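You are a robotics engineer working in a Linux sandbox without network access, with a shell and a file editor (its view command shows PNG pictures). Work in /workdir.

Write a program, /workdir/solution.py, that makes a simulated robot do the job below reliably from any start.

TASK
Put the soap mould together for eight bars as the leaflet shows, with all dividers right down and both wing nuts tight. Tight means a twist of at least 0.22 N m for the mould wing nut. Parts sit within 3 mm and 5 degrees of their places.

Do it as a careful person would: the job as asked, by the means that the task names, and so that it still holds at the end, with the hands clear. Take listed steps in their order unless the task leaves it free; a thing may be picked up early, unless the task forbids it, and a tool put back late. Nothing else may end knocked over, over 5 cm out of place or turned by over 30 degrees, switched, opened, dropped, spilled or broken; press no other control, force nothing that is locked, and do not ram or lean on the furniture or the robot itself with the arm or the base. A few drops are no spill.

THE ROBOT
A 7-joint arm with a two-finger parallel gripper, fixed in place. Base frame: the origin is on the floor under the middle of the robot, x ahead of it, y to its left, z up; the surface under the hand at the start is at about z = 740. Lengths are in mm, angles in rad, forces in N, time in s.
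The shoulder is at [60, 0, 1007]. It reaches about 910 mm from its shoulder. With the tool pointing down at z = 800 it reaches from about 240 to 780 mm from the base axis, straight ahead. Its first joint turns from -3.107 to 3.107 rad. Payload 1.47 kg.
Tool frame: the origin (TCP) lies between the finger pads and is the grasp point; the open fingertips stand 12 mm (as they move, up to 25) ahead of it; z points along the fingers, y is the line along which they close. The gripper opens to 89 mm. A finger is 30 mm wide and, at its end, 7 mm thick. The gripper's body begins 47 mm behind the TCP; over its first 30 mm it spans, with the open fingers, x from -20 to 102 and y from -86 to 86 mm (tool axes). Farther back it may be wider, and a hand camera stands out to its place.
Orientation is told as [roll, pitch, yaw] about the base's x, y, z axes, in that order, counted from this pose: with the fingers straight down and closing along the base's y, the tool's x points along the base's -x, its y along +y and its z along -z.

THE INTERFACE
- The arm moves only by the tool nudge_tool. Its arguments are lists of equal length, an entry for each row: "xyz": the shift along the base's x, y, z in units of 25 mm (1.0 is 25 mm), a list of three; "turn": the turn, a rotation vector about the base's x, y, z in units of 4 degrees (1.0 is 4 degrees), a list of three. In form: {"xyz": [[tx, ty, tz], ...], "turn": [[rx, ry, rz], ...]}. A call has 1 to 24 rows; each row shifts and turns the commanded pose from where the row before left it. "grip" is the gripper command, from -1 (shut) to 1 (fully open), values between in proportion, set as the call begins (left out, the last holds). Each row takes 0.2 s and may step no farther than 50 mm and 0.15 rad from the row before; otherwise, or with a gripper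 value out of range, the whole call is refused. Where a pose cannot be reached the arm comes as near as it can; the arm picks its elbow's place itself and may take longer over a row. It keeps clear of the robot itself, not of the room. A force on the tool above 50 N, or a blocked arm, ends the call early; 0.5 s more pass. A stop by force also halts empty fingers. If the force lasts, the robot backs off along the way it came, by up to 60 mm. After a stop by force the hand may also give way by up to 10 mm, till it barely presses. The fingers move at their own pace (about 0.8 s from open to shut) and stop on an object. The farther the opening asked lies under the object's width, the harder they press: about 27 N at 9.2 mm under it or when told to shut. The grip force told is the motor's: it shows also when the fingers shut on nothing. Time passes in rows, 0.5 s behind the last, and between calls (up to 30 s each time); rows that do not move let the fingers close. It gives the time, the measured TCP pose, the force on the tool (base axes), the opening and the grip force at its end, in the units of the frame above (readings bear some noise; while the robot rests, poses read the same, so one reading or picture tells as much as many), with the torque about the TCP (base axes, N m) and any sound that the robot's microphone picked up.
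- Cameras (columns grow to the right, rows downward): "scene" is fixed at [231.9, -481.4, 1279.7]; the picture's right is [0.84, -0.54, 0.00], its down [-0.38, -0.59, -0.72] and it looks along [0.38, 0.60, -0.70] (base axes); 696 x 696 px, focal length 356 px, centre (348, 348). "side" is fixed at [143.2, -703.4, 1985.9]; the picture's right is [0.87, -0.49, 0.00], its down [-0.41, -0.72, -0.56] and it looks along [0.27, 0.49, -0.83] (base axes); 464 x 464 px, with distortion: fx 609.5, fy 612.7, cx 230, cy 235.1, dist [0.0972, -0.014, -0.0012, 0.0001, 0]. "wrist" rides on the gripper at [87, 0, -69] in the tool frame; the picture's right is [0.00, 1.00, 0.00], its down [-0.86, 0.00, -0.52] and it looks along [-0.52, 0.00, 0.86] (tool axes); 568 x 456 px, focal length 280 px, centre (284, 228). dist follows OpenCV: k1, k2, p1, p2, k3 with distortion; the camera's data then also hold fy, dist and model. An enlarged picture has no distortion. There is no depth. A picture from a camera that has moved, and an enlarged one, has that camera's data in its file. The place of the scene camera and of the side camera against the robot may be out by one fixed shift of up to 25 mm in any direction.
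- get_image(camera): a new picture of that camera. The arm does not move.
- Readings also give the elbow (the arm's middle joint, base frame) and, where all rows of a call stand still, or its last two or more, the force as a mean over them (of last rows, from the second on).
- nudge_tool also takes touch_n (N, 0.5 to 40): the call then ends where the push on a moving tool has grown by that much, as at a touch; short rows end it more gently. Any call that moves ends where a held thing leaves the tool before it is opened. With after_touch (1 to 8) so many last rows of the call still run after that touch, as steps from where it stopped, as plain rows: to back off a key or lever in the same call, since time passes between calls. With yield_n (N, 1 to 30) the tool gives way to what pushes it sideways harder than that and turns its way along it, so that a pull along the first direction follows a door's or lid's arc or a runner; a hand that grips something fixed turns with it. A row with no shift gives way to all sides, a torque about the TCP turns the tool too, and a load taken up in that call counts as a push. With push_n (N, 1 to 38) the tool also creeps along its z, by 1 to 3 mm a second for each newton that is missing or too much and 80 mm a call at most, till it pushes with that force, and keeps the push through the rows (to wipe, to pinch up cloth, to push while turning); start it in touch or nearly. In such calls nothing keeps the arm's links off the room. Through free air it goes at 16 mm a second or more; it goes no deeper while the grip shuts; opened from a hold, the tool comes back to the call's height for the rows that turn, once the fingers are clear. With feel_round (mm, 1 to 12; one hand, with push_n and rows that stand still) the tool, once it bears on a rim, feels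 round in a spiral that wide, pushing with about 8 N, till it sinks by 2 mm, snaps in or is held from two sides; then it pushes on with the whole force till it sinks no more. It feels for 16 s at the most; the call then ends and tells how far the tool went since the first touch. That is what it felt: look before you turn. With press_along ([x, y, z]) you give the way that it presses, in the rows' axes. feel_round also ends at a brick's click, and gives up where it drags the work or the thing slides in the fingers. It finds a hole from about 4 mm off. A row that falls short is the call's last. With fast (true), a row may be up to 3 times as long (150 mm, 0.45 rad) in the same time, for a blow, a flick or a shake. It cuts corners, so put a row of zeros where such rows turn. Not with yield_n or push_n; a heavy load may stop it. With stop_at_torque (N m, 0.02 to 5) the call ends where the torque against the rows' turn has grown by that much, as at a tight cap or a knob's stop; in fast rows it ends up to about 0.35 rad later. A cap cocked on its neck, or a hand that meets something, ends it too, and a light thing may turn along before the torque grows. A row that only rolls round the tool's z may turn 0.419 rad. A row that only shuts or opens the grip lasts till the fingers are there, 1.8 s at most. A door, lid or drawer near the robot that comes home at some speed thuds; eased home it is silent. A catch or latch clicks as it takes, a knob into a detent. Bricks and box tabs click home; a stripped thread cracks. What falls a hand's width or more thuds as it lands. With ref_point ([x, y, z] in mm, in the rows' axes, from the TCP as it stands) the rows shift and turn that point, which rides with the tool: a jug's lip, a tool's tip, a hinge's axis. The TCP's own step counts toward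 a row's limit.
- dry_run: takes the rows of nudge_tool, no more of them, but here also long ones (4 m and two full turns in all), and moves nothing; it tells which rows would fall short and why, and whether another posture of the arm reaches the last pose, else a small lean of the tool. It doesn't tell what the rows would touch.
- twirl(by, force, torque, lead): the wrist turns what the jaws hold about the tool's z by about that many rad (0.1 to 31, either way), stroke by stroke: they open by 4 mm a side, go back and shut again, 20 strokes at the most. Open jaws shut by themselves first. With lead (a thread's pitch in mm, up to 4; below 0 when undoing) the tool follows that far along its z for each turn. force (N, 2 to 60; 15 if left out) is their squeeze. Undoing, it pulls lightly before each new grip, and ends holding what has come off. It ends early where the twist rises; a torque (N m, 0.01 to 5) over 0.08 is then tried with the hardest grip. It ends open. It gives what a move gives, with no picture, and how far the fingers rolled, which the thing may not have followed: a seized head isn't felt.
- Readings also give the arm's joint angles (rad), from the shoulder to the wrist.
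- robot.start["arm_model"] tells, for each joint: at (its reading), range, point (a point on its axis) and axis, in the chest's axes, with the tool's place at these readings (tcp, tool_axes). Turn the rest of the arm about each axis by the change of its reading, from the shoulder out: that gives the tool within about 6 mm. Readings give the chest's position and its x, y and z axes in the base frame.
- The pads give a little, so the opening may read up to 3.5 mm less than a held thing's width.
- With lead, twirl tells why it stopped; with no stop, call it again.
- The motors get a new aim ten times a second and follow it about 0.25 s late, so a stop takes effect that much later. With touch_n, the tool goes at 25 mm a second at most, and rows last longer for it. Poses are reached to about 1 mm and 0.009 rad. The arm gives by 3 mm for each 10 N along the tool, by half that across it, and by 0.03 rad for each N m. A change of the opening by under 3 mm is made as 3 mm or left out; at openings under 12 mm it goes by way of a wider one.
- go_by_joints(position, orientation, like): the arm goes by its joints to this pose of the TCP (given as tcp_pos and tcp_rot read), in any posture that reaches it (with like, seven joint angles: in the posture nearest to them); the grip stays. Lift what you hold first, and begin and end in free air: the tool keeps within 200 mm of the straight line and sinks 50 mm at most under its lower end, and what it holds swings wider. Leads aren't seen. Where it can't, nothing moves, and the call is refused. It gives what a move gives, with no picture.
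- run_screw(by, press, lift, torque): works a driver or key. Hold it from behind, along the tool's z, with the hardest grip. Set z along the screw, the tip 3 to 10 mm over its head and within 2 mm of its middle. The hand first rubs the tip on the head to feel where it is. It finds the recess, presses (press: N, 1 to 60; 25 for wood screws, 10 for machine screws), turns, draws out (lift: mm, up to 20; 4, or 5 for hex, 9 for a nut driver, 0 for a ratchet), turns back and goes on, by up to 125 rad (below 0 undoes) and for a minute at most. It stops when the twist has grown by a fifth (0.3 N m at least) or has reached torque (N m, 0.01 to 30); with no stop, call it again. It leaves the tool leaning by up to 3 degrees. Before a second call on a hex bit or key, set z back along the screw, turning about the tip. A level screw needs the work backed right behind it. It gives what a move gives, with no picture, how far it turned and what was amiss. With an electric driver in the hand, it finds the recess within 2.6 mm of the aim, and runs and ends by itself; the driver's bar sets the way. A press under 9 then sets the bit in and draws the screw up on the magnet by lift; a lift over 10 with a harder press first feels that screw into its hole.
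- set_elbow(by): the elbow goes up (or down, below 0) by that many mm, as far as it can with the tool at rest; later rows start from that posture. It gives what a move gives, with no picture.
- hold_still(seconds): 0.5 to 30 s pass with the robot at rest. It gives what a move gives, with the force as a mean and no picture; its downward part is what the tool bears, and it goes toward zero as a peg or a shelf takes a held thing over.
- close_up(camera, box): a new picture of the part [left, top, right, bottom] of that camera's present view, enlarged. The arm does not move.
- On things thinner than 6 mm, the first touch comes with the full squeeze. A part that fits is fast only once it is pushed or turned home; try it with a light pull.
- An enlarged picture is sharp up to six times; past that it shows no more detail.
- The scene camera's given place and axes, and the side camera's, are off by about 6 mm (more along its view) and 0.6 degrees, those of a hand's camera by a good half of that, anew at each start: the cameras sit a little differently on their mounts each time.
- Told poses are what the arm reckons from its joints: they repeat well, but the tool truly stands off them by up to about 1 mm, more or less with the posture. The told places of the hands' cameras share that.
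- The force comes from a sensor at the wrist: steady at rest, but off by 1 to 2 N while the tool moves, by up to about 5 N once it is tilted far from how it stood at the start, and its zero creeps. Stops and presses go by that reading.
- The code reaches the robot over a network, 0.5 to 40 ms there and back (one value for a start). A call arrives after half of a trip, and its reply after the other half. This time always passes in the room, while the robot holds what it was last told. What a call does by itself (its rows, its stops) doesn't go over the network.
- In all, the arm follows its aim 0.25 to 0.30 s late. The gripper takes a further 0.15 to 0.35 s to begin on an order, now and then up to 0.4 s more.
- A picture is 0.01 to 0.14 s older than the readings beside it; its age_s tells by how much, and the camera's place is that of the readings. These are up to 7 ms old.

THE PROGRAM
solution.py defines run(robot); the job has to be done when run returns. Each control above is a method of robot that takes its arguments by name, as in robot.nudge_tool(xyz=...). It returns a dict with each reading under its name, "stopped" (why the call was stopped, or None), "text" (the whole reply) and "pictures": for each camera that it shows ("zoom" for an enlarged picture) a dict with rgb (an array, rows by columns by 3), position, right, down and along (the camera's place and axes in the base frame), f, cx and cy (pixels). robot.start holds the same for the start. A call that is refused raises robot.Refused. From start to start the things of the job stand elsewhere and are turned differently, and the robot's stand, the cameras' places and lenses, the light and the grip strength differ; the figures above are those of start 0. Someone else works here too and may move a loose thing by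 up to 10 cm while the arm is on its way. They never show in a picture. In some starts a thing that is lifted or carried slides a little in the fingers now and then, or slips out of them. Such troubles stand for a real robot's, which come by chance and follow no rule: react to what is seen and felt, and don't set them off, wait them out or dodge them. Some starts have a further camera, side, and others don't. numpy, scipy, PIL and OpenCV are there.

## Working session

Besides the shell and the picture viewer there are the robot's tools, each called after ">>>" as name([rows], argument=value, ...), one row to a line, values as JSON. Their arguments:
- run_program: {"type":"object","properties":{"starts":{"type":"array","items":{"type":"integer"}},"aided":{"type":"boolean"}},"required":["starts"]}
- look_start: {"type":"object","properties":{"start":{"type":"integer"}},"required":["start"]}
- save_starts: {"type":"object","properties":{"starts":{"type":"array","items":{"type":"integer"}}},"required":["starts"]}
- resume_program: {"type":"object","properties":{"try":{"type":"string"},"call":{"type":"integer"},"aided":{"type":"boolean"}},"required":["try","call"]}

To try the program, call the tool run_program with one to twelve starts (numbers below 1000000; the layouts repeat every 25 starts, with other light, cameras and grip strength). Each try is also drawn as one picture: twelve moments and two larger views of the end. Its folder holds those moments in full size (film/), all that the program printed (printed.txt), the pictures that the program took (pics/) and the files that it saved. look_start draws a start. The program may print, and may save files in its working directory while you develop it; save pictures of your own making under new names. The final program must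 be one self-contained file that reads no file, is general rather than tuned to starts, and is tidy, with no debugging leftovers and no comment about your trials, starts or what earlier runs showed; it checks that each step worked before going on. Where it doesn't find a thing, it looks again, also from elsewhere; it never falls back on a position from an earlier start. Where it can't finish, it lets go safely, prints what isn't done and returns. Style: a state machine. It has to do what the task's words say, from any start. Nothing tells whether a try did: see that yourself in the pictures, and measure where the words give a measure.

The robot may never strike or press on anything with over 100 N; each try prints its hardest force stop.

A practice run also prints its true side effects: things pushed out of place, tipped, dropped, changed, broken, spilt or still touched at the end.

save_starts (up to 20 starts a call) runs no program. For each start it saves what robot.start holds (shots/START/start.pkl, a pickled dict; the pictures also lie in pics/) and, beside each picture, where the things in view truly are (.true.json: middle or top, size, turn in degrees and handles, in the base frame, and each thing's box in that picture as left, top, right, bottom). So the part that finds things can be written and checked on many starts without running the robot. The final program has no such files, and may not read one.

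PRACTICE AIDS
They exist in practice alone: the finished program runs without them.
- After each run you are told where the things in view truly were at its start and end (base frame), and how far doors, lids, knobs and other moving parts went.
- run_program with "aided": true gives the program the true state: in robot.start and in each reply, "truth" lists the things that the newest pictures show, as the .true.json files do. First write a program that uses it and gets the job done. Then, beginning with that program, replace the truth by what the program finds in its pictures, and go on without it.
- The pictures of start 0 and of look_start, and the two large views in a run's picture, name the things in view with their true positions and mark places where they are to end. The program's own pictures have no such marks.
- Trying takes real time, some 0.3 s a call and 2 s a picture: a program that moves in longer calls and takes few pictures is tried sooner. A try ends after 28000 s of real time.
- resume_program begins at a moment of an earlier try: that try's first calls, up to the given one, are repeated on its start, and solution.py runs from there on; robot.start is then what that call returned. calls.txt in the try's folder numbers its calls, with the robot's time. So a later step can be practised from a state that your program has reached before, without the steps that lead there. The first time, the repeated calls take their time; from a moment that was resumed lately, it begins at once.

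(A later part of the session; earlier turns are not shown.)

```bash
cd /workdir && sed -n 292,415p src/h_job.py
```

```text
        for near in ACROSS_TRIES:
            across = far, 0.6 * far + near
            if self.dip(self.poised((-3, 2.5), along, across), self.poised((-3, -3), along, across),
                        self.poised((-3, -3), home, across), 2.5):
                self.offset = home, 0.7 * np.array(across)
                return self.sink
        raise Trouble("the %s does not find its second groove" % shape.name)

    def thread_bar(self):
        """Finds the stud with the bar's hole."""
        arm = self.arm
        if not arm.line(self.poised((4, 4)), step=4, touch_n=3):
            raise Trouble("the clamp bar touched the stud too early")
        self.sight_mould()
        for along, across in HOLE_TRIES:
            arm.line(self.poised((2, 2), along, (across, across)))
            if arm.line(self.poised((-4, -4), along, (across, across)), step=0.9, touch_n=3):
                self.offset = 0.7 * along, 0.7 * np.array([across, across])
                return self.sink
            arm.line(self.poised((2, 2), along, (across, across)))
        raise Trouble("the clamp bar does not find its stud")

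    def sink(self):
        """Lowers the part, easing it past whatever it catches on, and lets go.

        A board between the loose sides is let go a little above its place: held fast, it would lever them over.
        """
        arm, part, seat = self.arm, self.plan.part, self.plan.seat
        along, across = self.offset
        height = (0 if part.shape in (SIDE, BAR) else RELEASE_HEIGHT) - seat.entry
        for ahead, aside in JAM_TRIES:
            goal = self.poised((height, height), along + ahead, across + aside)
            arm.line(shift(z=arm.aim[2, 3] - goal[2, 3]) @ goal, step=0.8, touch_n=6)
            if not arm.line(shift(z=-3) @ goal, step=2, touch_n=5):
                arm.press()
            excess = arm.tool[2, 3] - goal[2, 3]
            if excess < 4:
                break
            arm.line(shift(z=3.5) @ arm.aim)
        self.settle_in(part, seat, self.home())
        self.let_go(self.plan.grasp.opening)
        return self.choose if part.shape in (SIDE, BAR) and abs(excess) < 1.5 else self.press_home

    def settle_in(self, part, seat, frame):
        part.pose, part.held, part.carrier, seat.part = inv(self.base.pose) @ frame, False, self.base, part
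        self.loose.remove(part)

    def let_go(self, opening):
        arm = self.arm
        arm.holding = False
        arm.line(pose(np.r_[arm.aim[:2, 3], arm.tool[2, 3]], arm.aim[:3, :3]))
        arm.grip(opening)
        arm.line(*(arm.eased(arm.polar(arm.aim @ shift(z=-back)), least) for back, least in ((20, 2), (STANDOFF, 8))), step=10)

    def press_home(self):
        """Presses on the part's top with the fingertips and feels whether it is right down."""
        arm, part, seat = self.arm, self.plan.part, self.plan.seat
        level, heights = apply(self.base.pose, seat.pose[:3, 3])[2], []
        arm.line(shift(z=seat.entry / 2) @ arm.aim)
        arm.grip(0)
        upright = pose(axes=tool_axes(arm.bearing(arm.aim[:3, 3]) + arm.heading(arm.aim)))
        leans = [blend(upright, arm.aim, share)[:3, :3] for share in np.linspace(0, 1.2, 7)]
        for share in (-0.3, 0.3):
            spot = np.r_[apply(part.frame, (share * part.shape.size[0], 0, 0))[:2], level]
            tools = [fingertips_on(spot, axes) for axes in leans]
            for tool in [tool for tool in tools if strain(arm, tool, seat.entry + 6) < math.inf][:1]:
                arm.line(shift(z=seat.entry + 6) @ tool, step=8, touch_n=4)
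                for step in (3, 1.5):
                    arm.line(shift(z=-5) @ tool, step=step, touch_n=6)
                heights.append(arm.tool[2, 3] - tool[2, 3])
                arm.line(shift(z=seat.entry + 6) @ tool, step=10)
        if heights and max(np.abs(heights)) < 2.2:
            return self.choose if self.mould_stands() else self.find_mould
        self.count_setback("%s is not right down" % seat.name)
        self.unseat(seat)
        part.pose = shift(z=np.mean(heights or [0])) @ part.pose
        return self.inspect

    def unseat(self, seat):
        part, seat.part = seat.part, None
        part.pose, part.carrier = part.frame, None
        self.loose.append(part)
        return part

    def put_down(self):
        """Sets the part down where it can be taken in a better way; in a slot it is then leant against the pegs."""
        arm, part, rest = self.arm, self.plan.part, self.plan.rest
        self.sight_load()
        self.go(shift(z=28) @ rest[0] @ inv(part.pose))
        self.sight_load()
        for aside in (0, 3, -3, 6, -6):
            way = [shift(*aside * rest[0][:3, 1] * (1, 1, 0)) @ frame @ inv(part.pose) for frame in rest]
            arm.line(shift(z=26) @ way[0], step=3)
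            if arm.line(shift(z=5) @ way[0], step=2, touch_n=2.5):
                arm.lower(12, 2, step=0.7)
            excess = arm.tool[2, 3] - way[0][2, 3]
            if len(rest) == 1 or excess < 9:
                break
            arm.line(shift(z=12) @ arm.aim, step=3)
        if len(rest) > 1:
            arm.follow([shift(z=excess + 1) @ tool for tool in way[:-2]], touch_n=2)
        part.pose, part.held = rest[-1], False
        self.rests_used.append(part.middle)
        self.let_go(self.plan.grasp.width + 14)
        return self.inspect

    def inspect(self):
        """Looks from two sides at a part that has been set down."""
        arm, part = self.arm, self.plan.part
        self.set_fingers(FULL_OPENING)
        top, turn = apply(part.pose, corners(part.shape.bounds))[:, 2].max(), rot(EZ * arm.bearing(part.middle))
        views = [self.view_from(self.overhead(part.middle + turn @ (-20, aside, 0), top + 190)) for aside in (-70, 70)]
        return self.choose if self.refit(views, part, (6, 4, 2.5, 1.5, 1)).convincing else self.lose(part)

    # -- setbacks

    def lose(self, part, why="is not where it was"):
        """Forgets a loose part that is not where it was thought to be, and has it looked for round that place."""
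        self.count_setback("a %s %s" % (part.shape.name, why))
        self.scene = self.arm.tool[:3, 3] if part.held else part.middle
        self.loose.remove(part)
        return self.search

    def make_room(self, part):
```

```bash
cd /workdir && cat src/g_bench.py
```

```text
# ---------------------------------------------------------------- what is known of the table

WORK_AREA = ((190, -690), (900, 700))
SURVEY_SPOTS = ((-52, 480), (-34, 630), (-17, 400), (0, 630), (17, 400), (34, 630), (52, 480))
TALLEST_PART = TABLE_Z + RACK_FLOOR + SIDE.size[2]
PARTS = ((BAR, 2), (SIDE, 2), (END, 2), (LONG_DIVIDER, 1), (CROSS_DIVIDER, 3))

FIXED = np.full(6, 1e-6)
ON_TABLE = slack(3, 3, 0.4, 0.08, 0.08, 1)
IN_SEAT = slack(0.6, 0.6, 0.2, 0.3, 0.05, 0.3)
AT_REST = slack(4, 3, 3, 2, 1.5, 1.5)
LEVEL_IN_FINGERS = slack(0.5, 0.1, 0.001, 0.1, 0.001, 0.1)


def in_fingers(part):
    """How a held part can shift: in the plane of the pads, not across it."""
    across = np.abs(part.pose[1, :3])
    return np.r_[0.1 + 2 * (1 - across), (0.1 + 1.5 * across) * DEG]


def where_seen(part):
    """The freedom of a part seen before: one that stands or lies level keeps its height."""
    up = np.abs(part.pose[2, :3])
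    if up.max() < math.cos(1.2 * DEG):
        return AT_REST
    return np.r_[0.3 + 4 * (1 - up), (0.4 + 1.5 * up) * DEG]


class Bench:
    """The things on the table as far as they are known, and the ways to look at them and to move among them."""

    def __init__(self, robot):
        self.arm = Arm(robot)
        self.eye = Eye(robot.start["pictures"]["wrist"], self.arm.tool)
        self.lens = View(robot.start["pictures"]["wrist"], self.arm.tool, self.arm.opening)
        self.grey = self.lens.grey()
        self.base, self.fixtures, self.loose, self.seats = None, [TABLE], [], mould_seats()

    @property
    def placed(self):
        return [seat.part for seat in self.seats if seat.part]

    @property
    def boards(self):
        return [part for part in self.placed if part.shape is not NUT]

    @property
    def unsecured(self):
        """The boards that could come out of the mould: a clamp bar keeps in all that is under it."""
        return [part for part in self.boards if part.shape is BAR] or self.boards

    @property
    def things(self):
        return [thing for thing in self.fixtures + [self.base] + self.placed + self.loose if thing and not thing.held]

    @property
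    def load(self):
        return next((part for part in self.loose if part.held), None)

    def others(self, *bodies):
        return [thing for thing in self.things if thing is not TABLE and thing not in bodies]

    # -- moving

    def lifted_clear(self, tool, openings, margin):
        """The tool's pose, raised as far as the hand needs to be clear of all things at each of these openings."""
        points = apply(tool, np.concatenate([hand_skin(opening) for opening in openings]))
        return shift(z=max(0.0, np.max(Relief(self.others(), margin).under(points) - points[:, 2]))) @ tool

    def set_fingers(self, opening):
        """Opens or shuts the empty hand, after rising as far as the fingers need for that."""
        arm = self.arm
        raised = self.lifted_clear(arm.aim, np.linspace(arm.opening, opening, 4), 6)
        if gap(raised, arm.aim)[0] > 1:
            arm.line(arm.eased(arm.polar(raised), 2), step=12)
        arm.grip(opening)

    def go(self, target, margin=10.0):
        """Takes the hand and its load to the pose, over everything on the way and where possible not over the mould."""
        arm, load = self.arm, self.load
        if gap(arm.aim, target)[0] > 100:
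            arm.ease_joints()
        points = hand_skin(arm.opening)
        if load:
            points = np.r_[points, apply(load.pose, skin(load.shape.hull))]
        relief, options = Relief(self.others(), margin), []
        floor = TABLE_Z if gap(arm.aim, target)[0] < 40 else TALLEST_PART
        for detour, distances in enumerate(((340, 560), (300, 300), (400, 400), (500, 500), (600, 600))):
            way = arm.route(target, 0, distances)
            poses = [tool for start, stop in zip(way, way[1:] + [target]) for tool in arm.between(start, stop, 10, 0.06)]
            height = max(tool[2, 3] + np.max(np.maximum(relief.under(at), floor) + margin - at[:, 2])
                         for tool in poses for at in [apply(tool, points)])
            inside = np.abs(apply(inv(self.base.pose), [tool[:3, 3] for tool in poses])) if load else np.ones((1, 3))
            exposure = np.sum(np.all(inside[:, :2] < (END_X + 10, GROOVE_Y + 20), axis=1)) if load else 0
            options.append((height + 4 * exposure + 0.3 * len(poses) + 5 * (detour > 0), height, distances))
        _, height, distances = min(options)
        arm.travel(arm.route(target, height, distances), target)

    def overhead(self, point, height):
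        """The tool's pose at which the camera, at this height, looks down on the point as steeply as the wrist allows."""
        arm, mount = self.arm, self.eye.mount
        for pitch in np.linspace(CAMERA_TILT, 0, 8):
            axes = tool_axes(arm.bearing(point), pitch)
            sight = axes @ mount[:3, 2]
            camera = np.r_[point[:2], TABLE_Z] + sight * (height - TABLE_Z) / sight[2]
            values = arm.polar(pose(camera - axes @ mount[:3, 3], axes))
            values[1] = max(values[1], 290)
            if arm.wrist(arm.from_polar(values))[0] > 0.3 and arm.stretch(arm.from_polar(values)) > EASY_STRETCH:
                break
        return arm.eased(arm.polar(self.lifted_clear(arm.eased(values), [arm.opening], 12)))

    # -- looking

    def view_from(self, tool):
        self.go(tool)
        return self.arm.look()

    def scan_table(self, mirrored=False):
        """Views of the whole table; mirrored, the near and the far viewpoints change places."""
        spots = [self.arm.shoulder + (1030 - distance if mirrored else distance) * rot(EZ * bearing * DEG)[:, 0]
                 for bearing, distance in SURVEY_SPOTS]
        views = [self.view_from(self.overhead(spot, 1170)) for spot in spots]
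        self.grey = np.median([view.grey() for view in views], axis=0)
        return views

    def scan_round(self, point, height=1090.0):
        """Views of the surroundings of a point from four sides."""
        turn = rot(EZ * self.arm.bearing(point))
        return [self.view_from(self.overhead(point + turn @ (out, aside, 0), height))
                for out, aside in ((-90, -70), (50, -90), (70, 70), (-70, 90))]

    def close_view(self, body, span=64.0):
        """An enlarged picture round a small thing, some `span` mm high."""
        arm, lens = self.arm, self.lens
        frame = arm.tool @ body.pose if body.held else body.frame
        point = apply(inv(arm.tool @ self.eye.mount) @ frame, body.shape.middle)
        half = min(max(span * lens.f / point[2], lens.height / 6), lens.height) / 2
        half = np.array([half * lens.width / lens.height, half])
        middle = np.clip(lens.pixels(point), half, (lens.width, lens.height) - half)
        return arm.look(np.r_[middle - half, middle + half])

    def outline(self, views):
        return NutOutline(self.eye, views, self.grey, self.things)

    def find(self, search, shape, attitudes, area, tries=1):
        """The part of this shape that the views bear out best, or None."""
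        found = []
        for attitude in attitudes:
            frames = []
            for score, frame in search.rectangles(shape, attitude, area):
                if len(frames) < tries and score > 0.25 and all(
                        norm(apply(frame, shape.middle) - apply(other, shape.middle)) > 12 for other in frames):
                    frames.append(frame)
                    turns = [np.eye(4)] + [turned_over(shape, axis) for axis in (np.eye(3) if attitude.spans[0] else [EZ])]
                    part, freedom = Body(shape, frame), AT_REST if attitude.spans[0] else slack(3, 2, 1, 0.3, 1, 1)
                    match = self.eye.best_fit(search.views, part, [frame @ turn for turn in turns], freedom,
                                              search.known, (3, 2, 1.5))
                    if match.convincing and match.seen > 70 * bool(attitude.spans[0]) and self.has_room(part):
                        found.append((score + match.share, part))
        return max(found, key=lambda entry: entry[0], default=(0, None))[1]

    def has_room(self, part):
        """Whether the part can be where it seems to be: not in the table, the mould's boards or a thing of its colour."""
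        alike = [thing for thing in self.others(part) if thing.shape.colour.endswith(part.shape.colour)]
        return clearance(part.frame, part.shape.solids, [TABLE] + self.boards + alike) > -5

    def find_in_seat(self, views, shape):
        """Looks for a board that has slid into an empty seat, wholly or in part."""
        for seat in self.seats:
            if seat.shape is shape and not seat.part:
                part, home = Body(shape, np.eye(4)), self.base.pose @ seat.pose
                starts = [home @ shift(z=height) for height in np.arange(0, seat.entry + 1, 8)]
                match = self.eye.best_fit(views, part, starts, slack(1, 1.5, 4, 0.5, 3, 1), self.things, (3, 2, 1.2, 0.8))
                if match.seen > 40 and match.share > 0.8 and self.has_room(part):
                    return part
        return None

    def find_base(self, views):
        """The pose of the base, or None."""
        level = TABLE_Z + BASE_HEIGHT
        known = [thing for thing in self.fixtures + self.loose if thing is not TABLE]
        candidates = Search(self.eye, views, known).rectangles(BASE, Attitude(np.eye(3), (level, level)), WORK_AREA)
        base = Body(BASE, candidates[0][1])
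        match = self.eye.fit(views, {base: ON_TABLE * 3}, known, (8, 5, 4, 3))[base]
        return flat_pose(*base.pose[:2, 3], level, yaw_of(base.pose)) if match.share > 0.4 else None

    def calibrate(self, views):
        """Fits the camera's seat on the hand to the fingers and to views of the bare base; tells whether they then agree."""
        free = {self.base: slack(10, 10, 0.1, 0.02, 0.02, 2)}
        self.eye.fit(views, free, (), (18, 15, 12, 9, 7, 5, 3, 2, 1.2), slack(4, 4, 4, 0.5, 0.5, 0.5))
        self.arm.grip(0)
        self.eye.centre_on_fingers(self.arm.look())
        matches = self.eye.fit(views, free, (), (2, 1.2, 0.8), slack(4, 0.05, 4, 0.5, 0.5, 0.5))
        return matches[self.base].share > 0.87

    def find_parts(self, views):
        """Finds the leaflet, the racks and the parts as they are laid out."""
        search, upright = Search(self.eye, views, [self.base]), np.eye(3)
        frame = search.leaflet(((680, -500), (1100, 500)))
        if frame is not None:
            self.fixtures.append(Body(LEAFLET, frame))
            search.add(self.fixtures[-1])
        for shape, count in PARTS:
            top = TABLE_Z + shape.size[2]
            heights = {BAR: (top, top), SIDE: (top, top + RACK_FLOOR)}.get(shape, (top + RACK_FLOOR,) * 2)
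            for _ in range(count):
                part = self.find(search, shape, [Attitude(upright, heights, (0, 0.04 * (shape is SIDE), math.pi))], WORK_AREA, 2)
                if part:
                    self.loose.append(part)
                    search.add(part)
        self.loose += [Body(NUT, pose(place - NUT.middle)) for _, place in search.brass_spots(WORK_AREA)[:2]]
        for rack, shapes in ((LONG_RACK, [LONG_DIVIDER]), (SHORT_RACK, [END, CROSS_DIVIDER])):
            boards = [part.pose for part in self.loose if part.shape in shapes]
            if boards:
                place = np.median([board[:2, 3] for board in boards], axis=0)
                self.fixtures.append(Body(rack, flat_pose(*place, TABLE_Z + RACK_FLOOR, yaw_of(boards[0]))))

    def find_stray(self, views, shape, area):
        """Looks for a part that may rest in any way, on the table or on other things."""
        search = Search(self.eye, views, self.others())
        if shape is NUT:
            taken = [thing.middle for thing in self.things if thing.shape is NUT]
            return next((Body(NUT, pose(place - NUT.middle)) for _, place in search.brass_spots(area)
                         if all(norm((place - other)[:2]) > 18 for other in taken)), None)
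        attitudes = []
        for face, rise, spans in ((rot(EX * math.pi / 2), 110, (1.1, 1.1)), (np.eye(3), 95, (0.6, 1.1)),
                                  (rot(EY * math.pi / 2), 35, (0.5, 0.5))):
            top = TABLE_Z + abs(face[2] @ shape.size)
            attitudes += [Attitude(face, (top, top + min(rise, 75)), (0.02, 0.02, math.pi)),
                          Attitude(face, (0.8 * top + 0.2 * TABLE_Z, top + rise), (*spans, math.pi))]
        part = self.find_in_seat(views, shape)
        if not part:
            part = self.find(search, shape, attitudes, area, 3)
            if part:
                self.refit(views, part, (3, 2, 1.5, 1))
        return part

    def refit(self, views, part, reaches):
        """Fits a loose board to the views and gives the match; one that is about flat on the table is taken to be so."""
        starts = [part.pose @ turned_over(part.shape, EX, roll * DEG) for roll in (0, -10, 10, -20, 20)]
        match = self.eye.best_fit(views, part, starts, AT_REST, self.things, reaches)
        normal = part.pose[:3, 1] * np.sign(part.pose[2, 1])
        flat = resting(shift(*part.middle) @ spin(np.cross(normal, EZ)) @ shift(*-part.middle) @ part.pose, part.shape, TABLE_Z)
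        if normal[2] > 0.99 and norm(apply(flat - part.pose, corners(part.shape.bounds))).max() < 2.5:
            part.pose = flat
        return match

    def sight_loose(self, views, part, starts, reaches):
        """Fits a loose board where it was seen, or else farther along its length, and gives the match."""
        match = self.eye.best_fit(views, part, starts, where_seen(part), self.things, reaches)
        if 0.3 < match.share < 0.9:
            pushed = Body(part.shape, part.pose)
            starts = [part.pose @ shift(side * along) for along in range(6, 43, 6) for side in (-1, 1)]
            other = self.eye.best_fit(views, pushed, starts, where_seen(part), self.others(part), reaches)
            if other.share > match.share + 0.06 and other.ends > match.ends + 2:
                part.pose, match = pushed.pose, other
        return match

    def sight_mould(self, views=None):
        """Fits the mould and a held board to a new picture, or to these; gives the matches."""
        views, load = views or [self.arm.look()], self.load
        held = {load: FIXED} if load and load.shape is not NUT else {}
        clear = dict.fromkeys(held, LEVEL_IN_FINGERS) if load and load.shape.colour != "wood" else held
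        before = {body: body.pose for body in [self.base, *self.boards, *held]}
        self.eye.fit(views, {self.base: ON_TABLE, **dict.fromkeys(self.boards, FIXED), **held}, self.things, (4, 2.5, 1.5))
        matches = self.eye.fit(views, {self.base: ON_TABLE, **dict.fromkeys(self.boards, IN_SEAT), **clear},
                               self.things, (1.2, 0.8, 0.6))
        for body, match in matches.items():
            if match.belied:
                body.pose = before[body]
        return matches

    def mould_match(self, matches):
        """The match of the base and the boards in it, taken as one."""
        own = [matches[body] for body in [self.base] + self.boards]
        return Match(sum(match.seen for match in own), sum(match.found for match in own))

    def mould_stands(self):
        matches = self.sight_mould()
        return self.mould_match(matches).share > 0.6 and not any(
            matches[part].doubtful if part.shape is SIDE else matches[part].belied for part in self.unsecured)

    def sides_stand(self, lean):
        """Whether a picture shows that neither long side is pushed outwards by more than this at its top."""
        view = self.arm.look()
        for part in self.placed[:2]:
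            side = Body(SIDE, part.frame)
            match = self.eye.best_fit([view], side, [part.frame @ shift(y=-out) for out in (0, 3, 6)],
                                      slack(1, 2, 0.3, 0.1, 0.05, 0.1), self.others(part) + [self.load], (2.5, 1.5, 0.8))
            if match.convincing and change_between(part.frame, side.pose)[1] < -lean:
                return False
        return True

    def sight_load(self):
        """Fits the held board to a picture and gives the match; a poor fit leaves its pose as it was."""
        load, before = self.load, self.load.pose
        match = self.eye.fit([self.arm.look()], {load: in_fingers(load)}, self.things, (3, 1.5, 0.8))[load]
        if not match.convincing:
            load.pose = before
        return match
```

```bash
cd /workdir && cat src/c_fit.py
```

```text
# ---------------------------------------------------------------- pictures and edge fitting

KEY_CHANNEL = {"wood": (1.0, 0.2, -0.35), "dull wood": (1.3, 0.0, -0.8), "white": (0.2, 0.3, 0.5),
               "teal": (-1.7, 1.1, 0.6)}
EDGE_GLOW = 0.8


def ramp(values, zero, one):
    return np.clip((values - zero) / (one - zero), 0, 1)


class View:
    """One picture of the wrist camera, with the pose of the tool."""

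    def __init__(self, picture, tool, opening):
        self.f, self.cx, self.cy = picture["f"], picture["cx"], picture["cy"]
        rgb = np.asarray(picture["rgb"], np.float32)
        if picture.get("dist") is not None:
            given = np.array([[self.f, 0, self.cx - 0.5], [0, picture.get("fy", self.f), self.cy - 0.5], [0, 0, 1]])
            ideal = given.copy()
            ideal[1, 1] = self.f
            rgb = cv2.undistort(rgb, given, np.array(picture["dist"], float), None, ideal)
        self.rgb = rgb
        self.height, self.width = rgb.shape[:2]
        self.tool, self.opening = tool, opening
        self._keys = {}

    def key(self, colour):
        """The picture in the one channel that shows a part's lit face best."""
        if colour not in self._keys:
            self._keys[colour] = cv2.GaussianBlur(self.rgb @ np.float32(KEY_CHANNEL[colour]), (0, 0), 0.7)
        return self._keys[colour]

    def grey(self):
        """The commonest dull colour, which from above is that of the table."""
        colours = self.rgb[::3, ::3].reshape(-1, 3)
        total = colours.sum(axis=1)
        dull = colours[(np.ptp(colours, axis=1) < 0.12 * total) & (total > 150) & (total < 570)]
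        return np.median(dull, axis=0) if len(dull) else np.float32((110, 110, 110))

    def likeness(self, colour):
        """From 0 to 1, how well each pixel fits a part's colour."""
        if colour == "printed white":
            paper = cv2.morphologyEx(self.likeness("white"), cv2.MORPH_CLOSE, np.ones((9, 9), np.uint8))
            framed = np.pad(paper > 0.5, ((1, 0), (0, 0)), constant_values=True)
            return np.maximum(paper, ndimage.binary_fill_holes(framed)[1:])
        red, green, blue = np.moveaxis(cv2.GaussianBlur(self.rgb, (0, 0), 0.6) / self.grey(), -1, 0)
        total = red + green + blue + 0.1
        warm, yellow = (red - green) / total, (green - blue) / total
        if colour == "white":
            return ramp(total, 3.8, 4.7) * ramp(np.abs(warm + yellow), 0.1, 0.06)
        if colour == "teal":
            return ramp(warm, -0.03, -0.06) * ramp(yellow, 0.02, 0)
        if colour == "brass":
            return ramp(yellow - 0.5 * np.abs(warm), 0.1, 0.14) * ramp(total, 0.8, 1.4)
        return ramp(yellow, 0.02, 0.045) * ramp(warm, 0, 0.02) * ramp(yellow - 0.55 * warm, 0, 0.015)

    def pixels(self, in_camera):
        depth = np.maximum(in_camera[..., 2:], 1e-3)
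        return self.f * in_camera[..., :2] / depth + (self.cx - 0.5, self.cy - 0.5)

    def inside(self, pixels, margin=0):
        return np.all((pixels > margin) & (pixels < (self.width - 1 - margin, self.height - 1 - margin)), axis=-1)

    def frame_of(self, body):
        return self.tool @ body.pose if body.held else body.frame


def first_hit(starts, rays, frame, solids):
    """After how many of its own lengths each ray meets one of the boxes, which are given in `frame`."""
    starts, rays = apply(inv(frame), starts)[..., None, None, :], (rays @ frame[:3, :3])[..., None, None, :]
    cuts = (solids - starts) / np.where(np.abs(rays) < 1e-9, 1e-9, rays)
    enter, leave = cuts.min(axis=-2).max(axis=-1), cuts.max(axis=-2).min(axis=-1)
    return np.where((enter < leave) & (leave > 0), enter, np.inf).min(axis=-1)


def hidden(points, eye, frame, solids):
    return first_hit(eye, points - eye, frame, solids) < 1


def sample(image, pixels):
    pixels = np.float32(pixels)
    return cv2.remap(image, pixels[..., 0], pixels[..., 1], cv2.INTER_LINEAR, borderMode=cv2.BORDER_REPLICATE)


def nudged(frame, change):
    return frame @ pose(change[:3], rot(change[3:]))


def change_between(frame, other):
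    step = inv(frame) @ other
    return np.r_[step[:3, 3], rot_vector(step[:3, :3])]


def leverage(frame, points, slopes):
    """How readings with these slopes at these points change as the frame shifts and turns along its own axes."""
    slopes = slopes @ frame[:3, :3]
    return np.c_[slopes, np.cross(apply(inv(frame), points), slopes)]


def slack(x, y, z, roll, pitch, yaw):
    """How far a pose may be off along and round its own axes (mm and degrees)."""
    return np.array([x, y, z, roll * DEG, pitch * DEG, yaw * DEG])


@dataclass
class Match:
    """How many of a body's edge points were in sight and how many were found; `ends` counts the crosswise ones."""
    seen: int = 0
    found: float = 0.0
    ends: float = 0.0

    @property
    def share(self):
        return self.found / max(self.seen, 1)

    @property
    def merit(self):
        return 2 * self.found - self.seen + 2 * self.ends

    @property
    def convincing(self):
        return self.seen > 15 and self.share > 0.7

    @property
    def doubtful(self):
        return self.seen > 40 and self.share < 0.56

    @property
    def belied(self):
        return self.seen > 40 and self.share < 0.35


class Eye:
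    """The wrist camera: fits the edges of known shapes to its pictures."""

    def __init__(self, picture, tool):
        axes = np.array([picture["right"], picture["down"], picture["along"]], float).T
        self.mount = inv(tool) @ pose(picture["position"], Rotation.from_matrix(axes).as_matrix())

    def camera(self, view):
        return view.tool @ self.mount

    def project(self, view, points):
        return view.pixels(apply(inv(self.camera(view)), points))

    def rays(self, view, pixels):
        """The rays through the pixels, each reaching 1 mm along the camera's view."""
        plane = (np.asarray(pixels, float) - (view.cx - 0.5, view.cy - 0.5)) / view.f
        return np.concatenate([plane, np.ones(plane.shape[:-1] + (1,))], axis=-1) @ self.camera(view)[:3, :3].T

    def on_level(self, view, pixels, z):
        """Where the rays through the pixels meet the height z."""
        eye, rays = self.camera(view)[:3, 3], self.rays(view, pixels)
        return eye + rays * (z - eye[2]) / rays[..., 2:]

    def centre_on_fingers(self, view):
        """Shifts the camera's seat sideways until the shut fingers stand where the view shows them, between like edges."""
        tip = apply(inv(self.mount), (15.5, 0, fingertip_reach(0) - 5))
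        column, row = view.pixels(tip)
        left = int(column) - 40
        patch = np.log(cv2.GaussianBlur(view.rgb.sum(axis=2), (0, 0), 0.8) + 60)[int(row) - 8:int(row) + 20, left:left + 81]
        steps = np.gradient(patch, axis=1)
        mirrored = sum(np.convolve(np.maximum(step, 0), np.maximum(-step, 0)) for step in steps)
        best = 70 + int(mirrored[70:91].argmax())
        before, at, after = mirrored[best - 1:best + 2]
        middle = left + (best + 0.5 * (before - after) / min(before - 2 * at + after, -1e-9)) / 2
        self.mount = shift(y=np.clip((column - middle) * tip[2] / view.f, -1.5, 1.5)) @ self.mount

    def edges_in_sight(self, view, camera, body, others):
        """Edge points of the body's upward faces that the camera sees, and the way out of the face there."""
        frame, shape = view.frame_of(body), body.shape
        axes, eye = frame[:3, :3], camera[:3, 3]
        a_is_up = shape.face_a @ axes[2] > shape.face_b @ axes[2]
        lit = np.where(a_is_up[:, None], shape.face_a, shape.face_b) @ axes.T
        out = np.where(a_is_up[:, None], shape.face_b, shape.face_a) @ axes.T
        points = apply(frame, shape.points)
        level = np.abs(np.sum(lit * (points - apply(frame, shape.middle)), axis=1))
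        outermost = (level > np.abs(lit @ axes) @ shape.size / 2 - 0.1) | (shape is BAR)
        keep = (lit[:, 2] > 0.42) & outermost & (np.sum(lit * unit(eye - points), axis=1) > 0.15)
        in_camera = apply(inv(camera), points)
        keep &= (in_camera[:, 2] > 20) & view.inside(view.pixels(in_camera), 4)
        index = np.flatnonzero(keep)
        blockers = [(view.frame_of(other), other.shape.solids) for other in others if other is not body]
        blockers.append((view.tool, finger_boxes(view.opening) + box(-1, 1, -0.3, 0.3, -1, 1)))
        for step in (-1.0, 1.2):
            for blocker in blockers + [(frame, shape.solids)]:
                if len(index):
                    index = index[~hidden(points[index] + 0.3 * lit[index] + step * out[index], eye, *blocker)]
        return points[index], shape.ways[index] @ axes.T, out[index]

    def measure(self, view, camera, body, others, reach):
        """Looks across each edge, `reach` mm to either side, for the step from the lit face to its surroundings."""
        points, ways, out = self.edges_in_sight(view, camera, body, others)
        if not len(points):
            return None
        to_camera = inv(camera)
        in_camera = apply(to_camera, points)
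        pixels = view.pixels(in_camera)
        along = unit(view.pixels(apply(to_camera, points + 0.5 * ways)) - pixels)
        across = along[:, ::-1] * (1, -1)
        outward = np.sum(across * (view.pixels(apply(to_camera, points + 0.5 * out)) - pixels), axis=1)
        across *= np.sign(outward)[:, None]
        scale = view.f / in_camera[:, 2]
        span = np.maximum(reach * scale, 2.0)
        steps = np.arange(-math.ceil(span.max()) - 2, math.ceil(span.max()) + 2.1, 0.5)
        line = pixels[:, None] + across[:, None] * steps[None, :, None]
        image = view.key(body.shape.colour)
        profile = sum(sample(image, line + along[:, None] * side) for side in (-0.8, 0, 0.8)) / 3
        fall = np.zeros_like(profile)
        fall[:, 2:-2] = (profile[:, :-4] - profile[:, 4:]) / 2
        peak = (fall >= np.roll(fall, 1, 1)) & (fall > np.roll(fall, -1, 1)) & (np.abs(steps) <= span[:, None])
        merit = np.where(peak, np.sqrt(np.maximum(fall, 0)) * np.exp(-0.5 * (steps / span[:, None]) ** 2), 0)
        best = np.clip(merit.argmax(axis=1), 1, len(steps) - 2)
        before, at, after = (fall[np.arange(len(best)), best + k] for k in (-1, 0, 1))
        offset = steps[best] + 0.25 * (before - after) / np.minimum(before - 2 * at + after, -1e-6)
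        strength = np.where(merit.max(axis=1) > 0, np.clip((at - 1.5) / 5, 0, 1), 0)
        slope = np.c_[across, -np.sum(across * in_camera[:, :2], axis=1) / in_camera[:, 2]] * scale[:, None]
        crosswise = np.abs(ways @ view.frame_of(body)[:3, 0]) < 0.5
        return (points, slope @ camera[:3, :3].T, 2 * np.abs(outward),
                (np.where(strength > 0, offset, 0), strength, scale, crosswise))

    def fit(self, views, free, others=(), reaches=(3, 1.5, 0.8, 0.6), mount_slack=None):
        """Moves the bodies in `free` (each with its slack) onto their edges in the views.

        With `mount_slack` (round the TCP) the camera's seat on the hand is fitted too. Gives a Match for each body.
        """
        bodies = list(free)
        everything = bodies + [body for body in others if body not in free]
        first_view = len(bodies) + 1
        drift = slack(0.25, 0.25, 0.25, 0.03, 0.03, 0.03) if len(views) > 1 else np.full(6, 1e-6)
        slacks = np.concatenate([free[body] for body in bodies]
                                + [np.full(6, 1e-6) if mount_slack is None else mount_slack] + [drift] * len(views))
        priors = [body.pose.copy() for body in bodies] + [np.eye(4)] * (1 + len(views))
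        state = [frame.copy() for frame in priors]
        matches = {}
        for reach in reaches:
            samples = []
            for v, view in enumerate(views):
                camera = view.tool @ state[len(bodies)] @ self.mount @ state[first_view + v]
                for b, body in enumerate(bodies):
                    measured = self.measure(view, camera, body, everything, reach)
                    if measured is None:
                        continue
                    points, slope, widening, readings = measured
                    row = np.zeros((len(points), len(state), 6))
                    for mover in {body, body.carrier} & set(bodies):
                        row[:, bodies.index(mover)] = leverage(view.frame_of(mover), points, slope)
                    row[:, len(bodies)] = -leverage(view.tool, points, slope)
                    row[:, first_view + v] = 0 if body.held else -leverage(camera, points, slope)
                    glow = np.outer(EDGE_GLOW * np.hypot(1, 0.4 * widening), np.eye(len(bodies))[b])
                    samples.append((np.c_[row.reshape(len(points), -1) * slacks, glow],
                                    np.full(len(points), b), *readings))
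            if not samples:
                return {body: Match() for body in bodies}
            rows, owners, offsets, weights, scales, crosswise = map(np.concatenate, zip(*samples))
            so_far = np.concatenate([change_between(*pair) for pair in zip(priors, state)]) / slacks
            so_far, noise, rest = np.r_[so_far, np.zeros(len(bodies))], np.hypot(0.35, 0.15 * scales), offsets
            for tolerance in (1.0, 0.7, 0.5, 0.35, 0.25, 0.25):
                limit = np.maximum(tolerance * reach * scales, 1.2 * noise)
                weight = weights / (1 + (rest / limit) ** 2) ** 2 / (2 * noise) ** 2
                step = np.linalg.solve(rows.T @ (rows * weight[:, None]) + np.eye(len(so_far)),
                                       rows.T @ (weight * offsets) - so_far)
                rest = offsets - rows @ step
            changes = (step[:len(slacks)] * slacks).reshape(-1, 6)
            state = [nudged(frame, change) for frame, change in zip(state, changes)]
            found = ramp(weights, 0, 0.4) * (np.abs(rest) < 2.5 * noise)
            for b, body in enumerate(bodies):
                body.pose, own = state[b], owners == b
                matches[body] = Match(int(own.sum()), found[own].sum(), found[own & crosswise].sum())
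        if mount_slack is not None:
            self.mount = state[len(bodies)] @ self.mount
        return matches

    def best_fit(self, views, body, starts, freedom, others, reaches):
        """Fits the body from each of several poses and leaves it at the one that matches best."""
        trials = []
        for start in starts:
            body.pose = start
            trials.append((self.fit(views, {body: freedom}, others, reaches)[body], body.pose))
        match, body.pose = max(trials, key=lambda trial: trial[0].merit)
        return match
```

```bash
cd /workdir && cat dev/hooks.py && cat lg lgs sv && grep -n -A3 -E "^== (find_mould|search)" runs/035_start83/log.txt | cut -c1-260 | head -40
```

```text
# ======== dev hooks
import pickle, traceback, time
np.set_printoptions(precision=2, suppress=True, linewidth=200)
LOG=open('log.txt','w'); VIEWS=[]; CALLS=[0]
def log(*a): LOG.write("\n"+" ".join(map(str,a))); LOG.flush()
G0=0
def desc(T):
    r=Rotation.from_matrix(T[:3,:3]).as_euler('xyz')/DEG
    return '[%.2f %.2f %.2f | %.2f %.2f %.2f]'%(*T[:3,3],*r)
class Spy:
    def __init__(s,robot): s.r=robot; s.start=robot.start; s.Refused=robot.Refused; s.truth=robot.start.get('truth'); s.all={}; s.note(robot.start)
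    def note(s,r):
        if r.get('truth'):
            s.truth=r['truth']
            for t in r['truth']: s.all[(t['name'],tuple(t['centre']))]=t
    def __getattr__(s,n):
        if n.startswith('__'): raise AttributeError(n)
        f=getattr(s.r,n)
        def g(**k):
            CALLS[0]+=1; r=f(**k); s.note(r)
            if 'tcp_pos' in r:
                o=' '.join('%s=%s'%(a[:5],round(b,2) if isinstance(b,float) else b) for a,b in k.items() if a not in('xyz','turn','like','position','orientation'))
                st=r['stopped'] or ''; st='TOUCH'+st.split()[3] if 'force on the tool changed' in st else 'TORQ'+st.split()[3] if 'torque grew' in st else st
                LOG.write('\n #%d %s%s %s p %.1f %.1f %.1f F %.1f %.1f %.1f M %.2f %.2f %.2f o%.1f %s'%(CALLS[0],n[0],len(k.get('xyz',[])) or '',o,*r['tcp_pos'],*r['force'],*r['wrist_torque'],r['opening'],st)+' '.join(l for l in r['text'].split('\n') if 'ound' in l or 'short' in l))
            return r
        return g
_follow=Arm.follow
def follow(self,*a,**k):
    r=_follow(self,*a,**k); LOG.write(' e %.1f %.1f %.1f'%tuple((self.tool-self.aim)[:3,3])); return r
Arm.follow=follow
_look=Arm.look
def look(self,window=None):
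    v=_look(self,window); v.n=len(VIEWS); v.call=CALLS[0]
    d={k:x for k,x in vars(v).items() if k not in('_keys','rgb')}; d['png']=cv2.imencode('.png',np.clip(v.rgb,0,255).astype(np.uint8))[1]
    VIEWS.append(d); return v
def mark(v,bodies,mount):
    if getattr(v,'n',1e9)<len(VIEWS): VIEWS[v.n].update(bodies=bodies,mount=mount.copy())
Arm.look=look
_fit=Eye.fit
def fit(self,views,free,others=(),*a,**k):
    before={b:b.pose.copy() for b in free}
    m=_fit(self,views,free,others,*a,**k)
    if not getattr(self,'quiet',0):
        log('  fit v%s'%[v.n for v in views],'; '.join('%s%s %d/%d e%d d%s'%(ab(b.shape),'*' if b.held else '',m[b].found,m[b].seen,m[b].ends,change_between(before[b],b.pose)*[1,1,1,57.3,57.3,57.3]) for b in free if free[b].max()>1e-5))
        for v in views: mark(v,[(b.shape.name,v.frame_of(b).copy()) for b in list(free)],self.mount)
    return m
Eye.fit=fit
def ab(sh): return ''.join(w[0] for w in sh.name.split()).upper()
_best=Eye.best_fit
def best_fit(self,views,body,*a):
    self.quiet=1; b=body.pose.copy(); m=_best(self,views,body,*a); self.quiet=0
    log('  best v%s'%[v.n for v in views],ab(body.shape),'%d/%d e%d'%(m.found,m.seen,m.ends),desc(body.pose),'d%s'%(change_between(b,body.pose)*[1,1,1,57.3,57.3,57.3]))
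    for v in views: mark(v,[(body.shape.name,v.frame_of(body).copy())],self.mount)
    return m
Eye.best_fit=best_fit
_rect=Search.rectangles
def rect(self,shape,att,area):
    r=_rect(self,shape,att,area); log('  rect',ab(shape),'%.2f'%r[0][0],desc(r[0][1])); return r
Search.rectangles=rect
import builtins,warnings; warnings.simplefilter('ignore')
def print(*a): builtins.print(*a); log('!!',*a)
SH={'long mould side':SIDE,'short mould end':END,'long divider':LONG_DIVIDER,'cross divider':CROSS_DIVIDER,'teal clamp bar':BAR}
for _n in ('fit','search',):
    def _mk(f,n):
        def g(self,nut,*a):
            self.depth=getattr(self,'depth',0)+1; r=f(self,nut,*a); self.depth-=1
            if not self.depth:
                log('  nut',n,[v.n for v in self.views],'%.2f'%r,desc(nut.pose),'held' if nut.held else '')
                for v in self.views: mark(v,[('wing nut',v.frame_of(nut).copy())],self.eye.mount)
            return r
        return g
    setattr(NutOutline,_n,_mk(getattr(NutOutline,_n),_n))
G=globals()
class Pk(pickle.Pickler):
    def persistent_id(s,o):
        if isinstance(o,Spy): return 'ROBOT'
        if isinstance(o,(Shape,Body,type)):
            for k,v in G.items():
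                if v is o and (not isinstance(o,type) or o.__module__==Spy.__module__): return k
class Un(pickle.Unpickler):
    def persistent_load(s,k): return s.robot if k=='ROBOT' else G[k]
STATES=[]
def wrap_states():
    import inspect,re
    src=open(__file__).read() if '__file__' in G else open('solution.py').read()
    names=set(re.findall(r'(?:return|else|state =|state,) self\.(\w+)(?![\w(.\[])',src))
    for name,f in list(vars(Job).items()):
        if callable(f) and name in names:
            def mk(f,name):
                def g(self):
                    log('==',name,'#%d'%CALLS[0],*([ab(self.plan.part.shape),'c%.1f'%self.plan.grasp.cost,'seat' if self.plan.seat else desc(self.plan.rest[-1])] if name=='approach' else []))
                    if name in CK: Pk(open('ck_%d_%s.pkl'%(CALLS[0],name),'wb')).dump(self)
                    return f(self)
                g.__name__=name
                return g
            setattr(Job,name,mk(f,name))
CK=('choose','study_nut','screw','carry_nut','search','recover','carry'); RESUME=None
_cs=Job.count_setback
def count_setback(self,reason):
    if isinstance(reason,Exception) and not isinstance(reason,Trouble): log(''.join(traceback.format_exception(reason)))
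    _cs(self,reason)
Job.count_setback=count_setback
def dump(): pickle.dump(VIEWS,open('views.pkl','wb'))
def run(robot):
    wrap_states(); t0=time.process_time()
    if RESUME:
        u=Un(open(RESUME,'rb')); u.robot=Spy(robot); job=u.load(); job.arm.__dict__.setdefault('out_of_reach',[]); job.__dict__.setdefault('rests_used',[]); n,st=RESUME.split('ck_')[-1][:-4].split('_',1); CALLS[0]=int(n); job.survey=getattr(job,st)
    else: job=Job(Spy(robot))
    try: job.run()
    except Exception: log(traceback.format_exc()); print(traceback.format_exc()[-400:])
    for s in job.seats:
        if s.part: log(s.name,desc(inv(s.pose)@s.part.pose))
    import resource; log('cpu',time.process_time()-t0,'MB',resource.getrusage(0).ru_maxrss//1024); dump()
#!/bin/sh
# lg RUN [from-pattern] : compact log
sed -e 's/stopped in row \([0-9]*\): the force on the tool changed.*/TOUCH\1/' -e "s/{'touch_n': /{t/" -e 's/  */ /g' -e 's/\[ /[/g' -e 's/ \]/]/g' -e 's/-0\. /0 /g' -e 's/ 0\. / 0 /g' $1/log.txt | cut -c1-${W:-260}
#!/bin/sh
# lgs RUN : short log after first DROP, without bulk fits
W=${W:-150} ./lg runs/$1 | sed -n '/^DROP\|Setback/,$p' | grep -vE '^ fit v\[[0-9]+, [0-9]+, [0-9]+' 
#!/usr/bin/env python3
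# sv cols scale run:view ...
exec(open('/workdir/dev/util.py').read())
ims=[];C={}
for a in sys.argv[3:]:
    r,i=a.split(':'); r=glob.glob('/workdir/runs/'+r)[0]
    if i=='end':
        im=cv2.imread(r+'/film.png')[600:,640:,::-1]; ims.append(im); continue
    if r not in C: C[r]=load_views(r)
    ims.append(show(C[r][int(i.rstrip('n'))],float(sys.argv[2]),not i.endswith('n')))
mont(ims,'/workdir/tmp/a.png',int(sys.argv[1]),sys.argv[3:])
342:== search #253
343- #254 n1 grip=1.0 p 472.3 110.6 955.8 F 0.5 0.0 0.6 M 0.02 0.07 0.00 o88.7  e 0.1 0.0 0.0
344- #255 n17  p 401.1 14.5 987.5 F 1.5 0.7 0.2 M -0.07 0.18 -0.02 o88.7  e -0.6 -0.4 0.1
345- #256 n1  p 401.3 14.7 987.8 F 1.4 0.9 0.1 M -0.10 0.15 -0.03 o88.7  e -0.4 -0.2 0.4
--
559:== search #399
560- #400 n1 grip=1.0 p 677.0 75.6 843.4 F 0.5 0.6 0.2 M -0.05 0.06 -0.02 o88.3  e 0.2 0.0 -0.5
561- #401 n8  p 566.1 -6.6 980.2 F 1.6 1.6 -0.3 M -0.17 0.14 -0.12 o88.3  e -0.6 -0.3 -0.0
562- #402 n1  p 566.4 -6.2 980.3 F 1.3 1.4 -0.4 M -0.16 0.09 -0.12 o88.3  e -0.3 0.1 0.1
--
676:== search #457
677- #458 n1 grip=1.0 p 634.4 180.8 937.9 F 0.5 0.0 0.9 M 0.03 0.05 -0.01 o88.7  e 0.2 -0.2 0.1
678- #459 n15  p 528.8 74.1 979.6 F 1.6 1.2 -0.3 M -0.11 0.14 -0.07 o88.3  e -0.5 0.1 -0.6
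679- #460 n1  p 529.2 74.2 979.7 F 1.7 1.1 0.0 M -0.11 0.17 -0.07 o88.7  e -0.1 0.2 -0.5
--
735:== search #484
736- #485 n1 grip=1.0 p 640.3 152.6 852.8 F 1.2 0.6 0.1 M -0.08 0.13 -0.02 o88.7  e 0.1 0.0 -0.3
737- #486 n7  p 572.9 4.7 979.8 F 1.6 1.0 -0.7 M -0.09 0.11 -0.08 o88.7  e -0.6 -0.8 -0.4
738- #487 n1  p 573.2 5.2 980.2 F 1.7 0.9 -0.4 M -0.07 0.14 -0.07 o88.7  e -0.3 -0.3 -0.0
--
961:== search #600
962- #601 n1 grip=1.0 p 532.3 -100.5 883.0 F 1.3 0.2 -0.5 M 0.02 0.13 -0.03 o88.7  e -0.0 -0.0 0.1
963- #602 n6  p 387.6 -189.4 980.7 F 1.4 1.0 -1.1 M -0.15 0.07 -0.15 o88.7  e -0.8 -0.1 0.5
964- #603 n1  p 388.3 -189.3 980.9 F 1.8 0.7 -1.1 M -0.10 0.11 -0.12 o88.7  e -0.1 0.0 0.7
--
1160:== search #699
1161- #700 n1 grip=1.0 p 543.2 -97.6 961.3 F 1.0 -0.6 0.7 M 0.12 0.11 0.07 o88.7  e -0.4 0.5 -0.0
1162- #701 n7  p 410.4 -124.4 980.4 F 2.0 0.7 -1.5 M -0.08 0.08 -0.10 o88.7  e -0.3 0.9 0.2
1163- #702 n1  p 410.4 -124.8 980.8 F 1.6 0.5 -1.4 M -0.07 0.05 -0.08 o88.7  e -0.3 0.5 0.6
--
1236:== search #741
1237- #742 n1 grip=1.0 p 431.8 598.2 933.2 F 1.7 -0.1 1.0 M 0.00 0.23 0.13 o88.7  e -0.0 -0.2 0.5
1238- #743 n10  p 493.9 461.0 980.5 F 1.7 0.2 0.3 M 0.01 0.19 0.09 o88.7  e -0.1 0.1 0.3
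1239- #744 n1  p 493.8 461.0 980.5 F 1.7 0.1 0.3 M 0.02 0.19 0.09 o88.7  e -0.2 0.1 0.3
```

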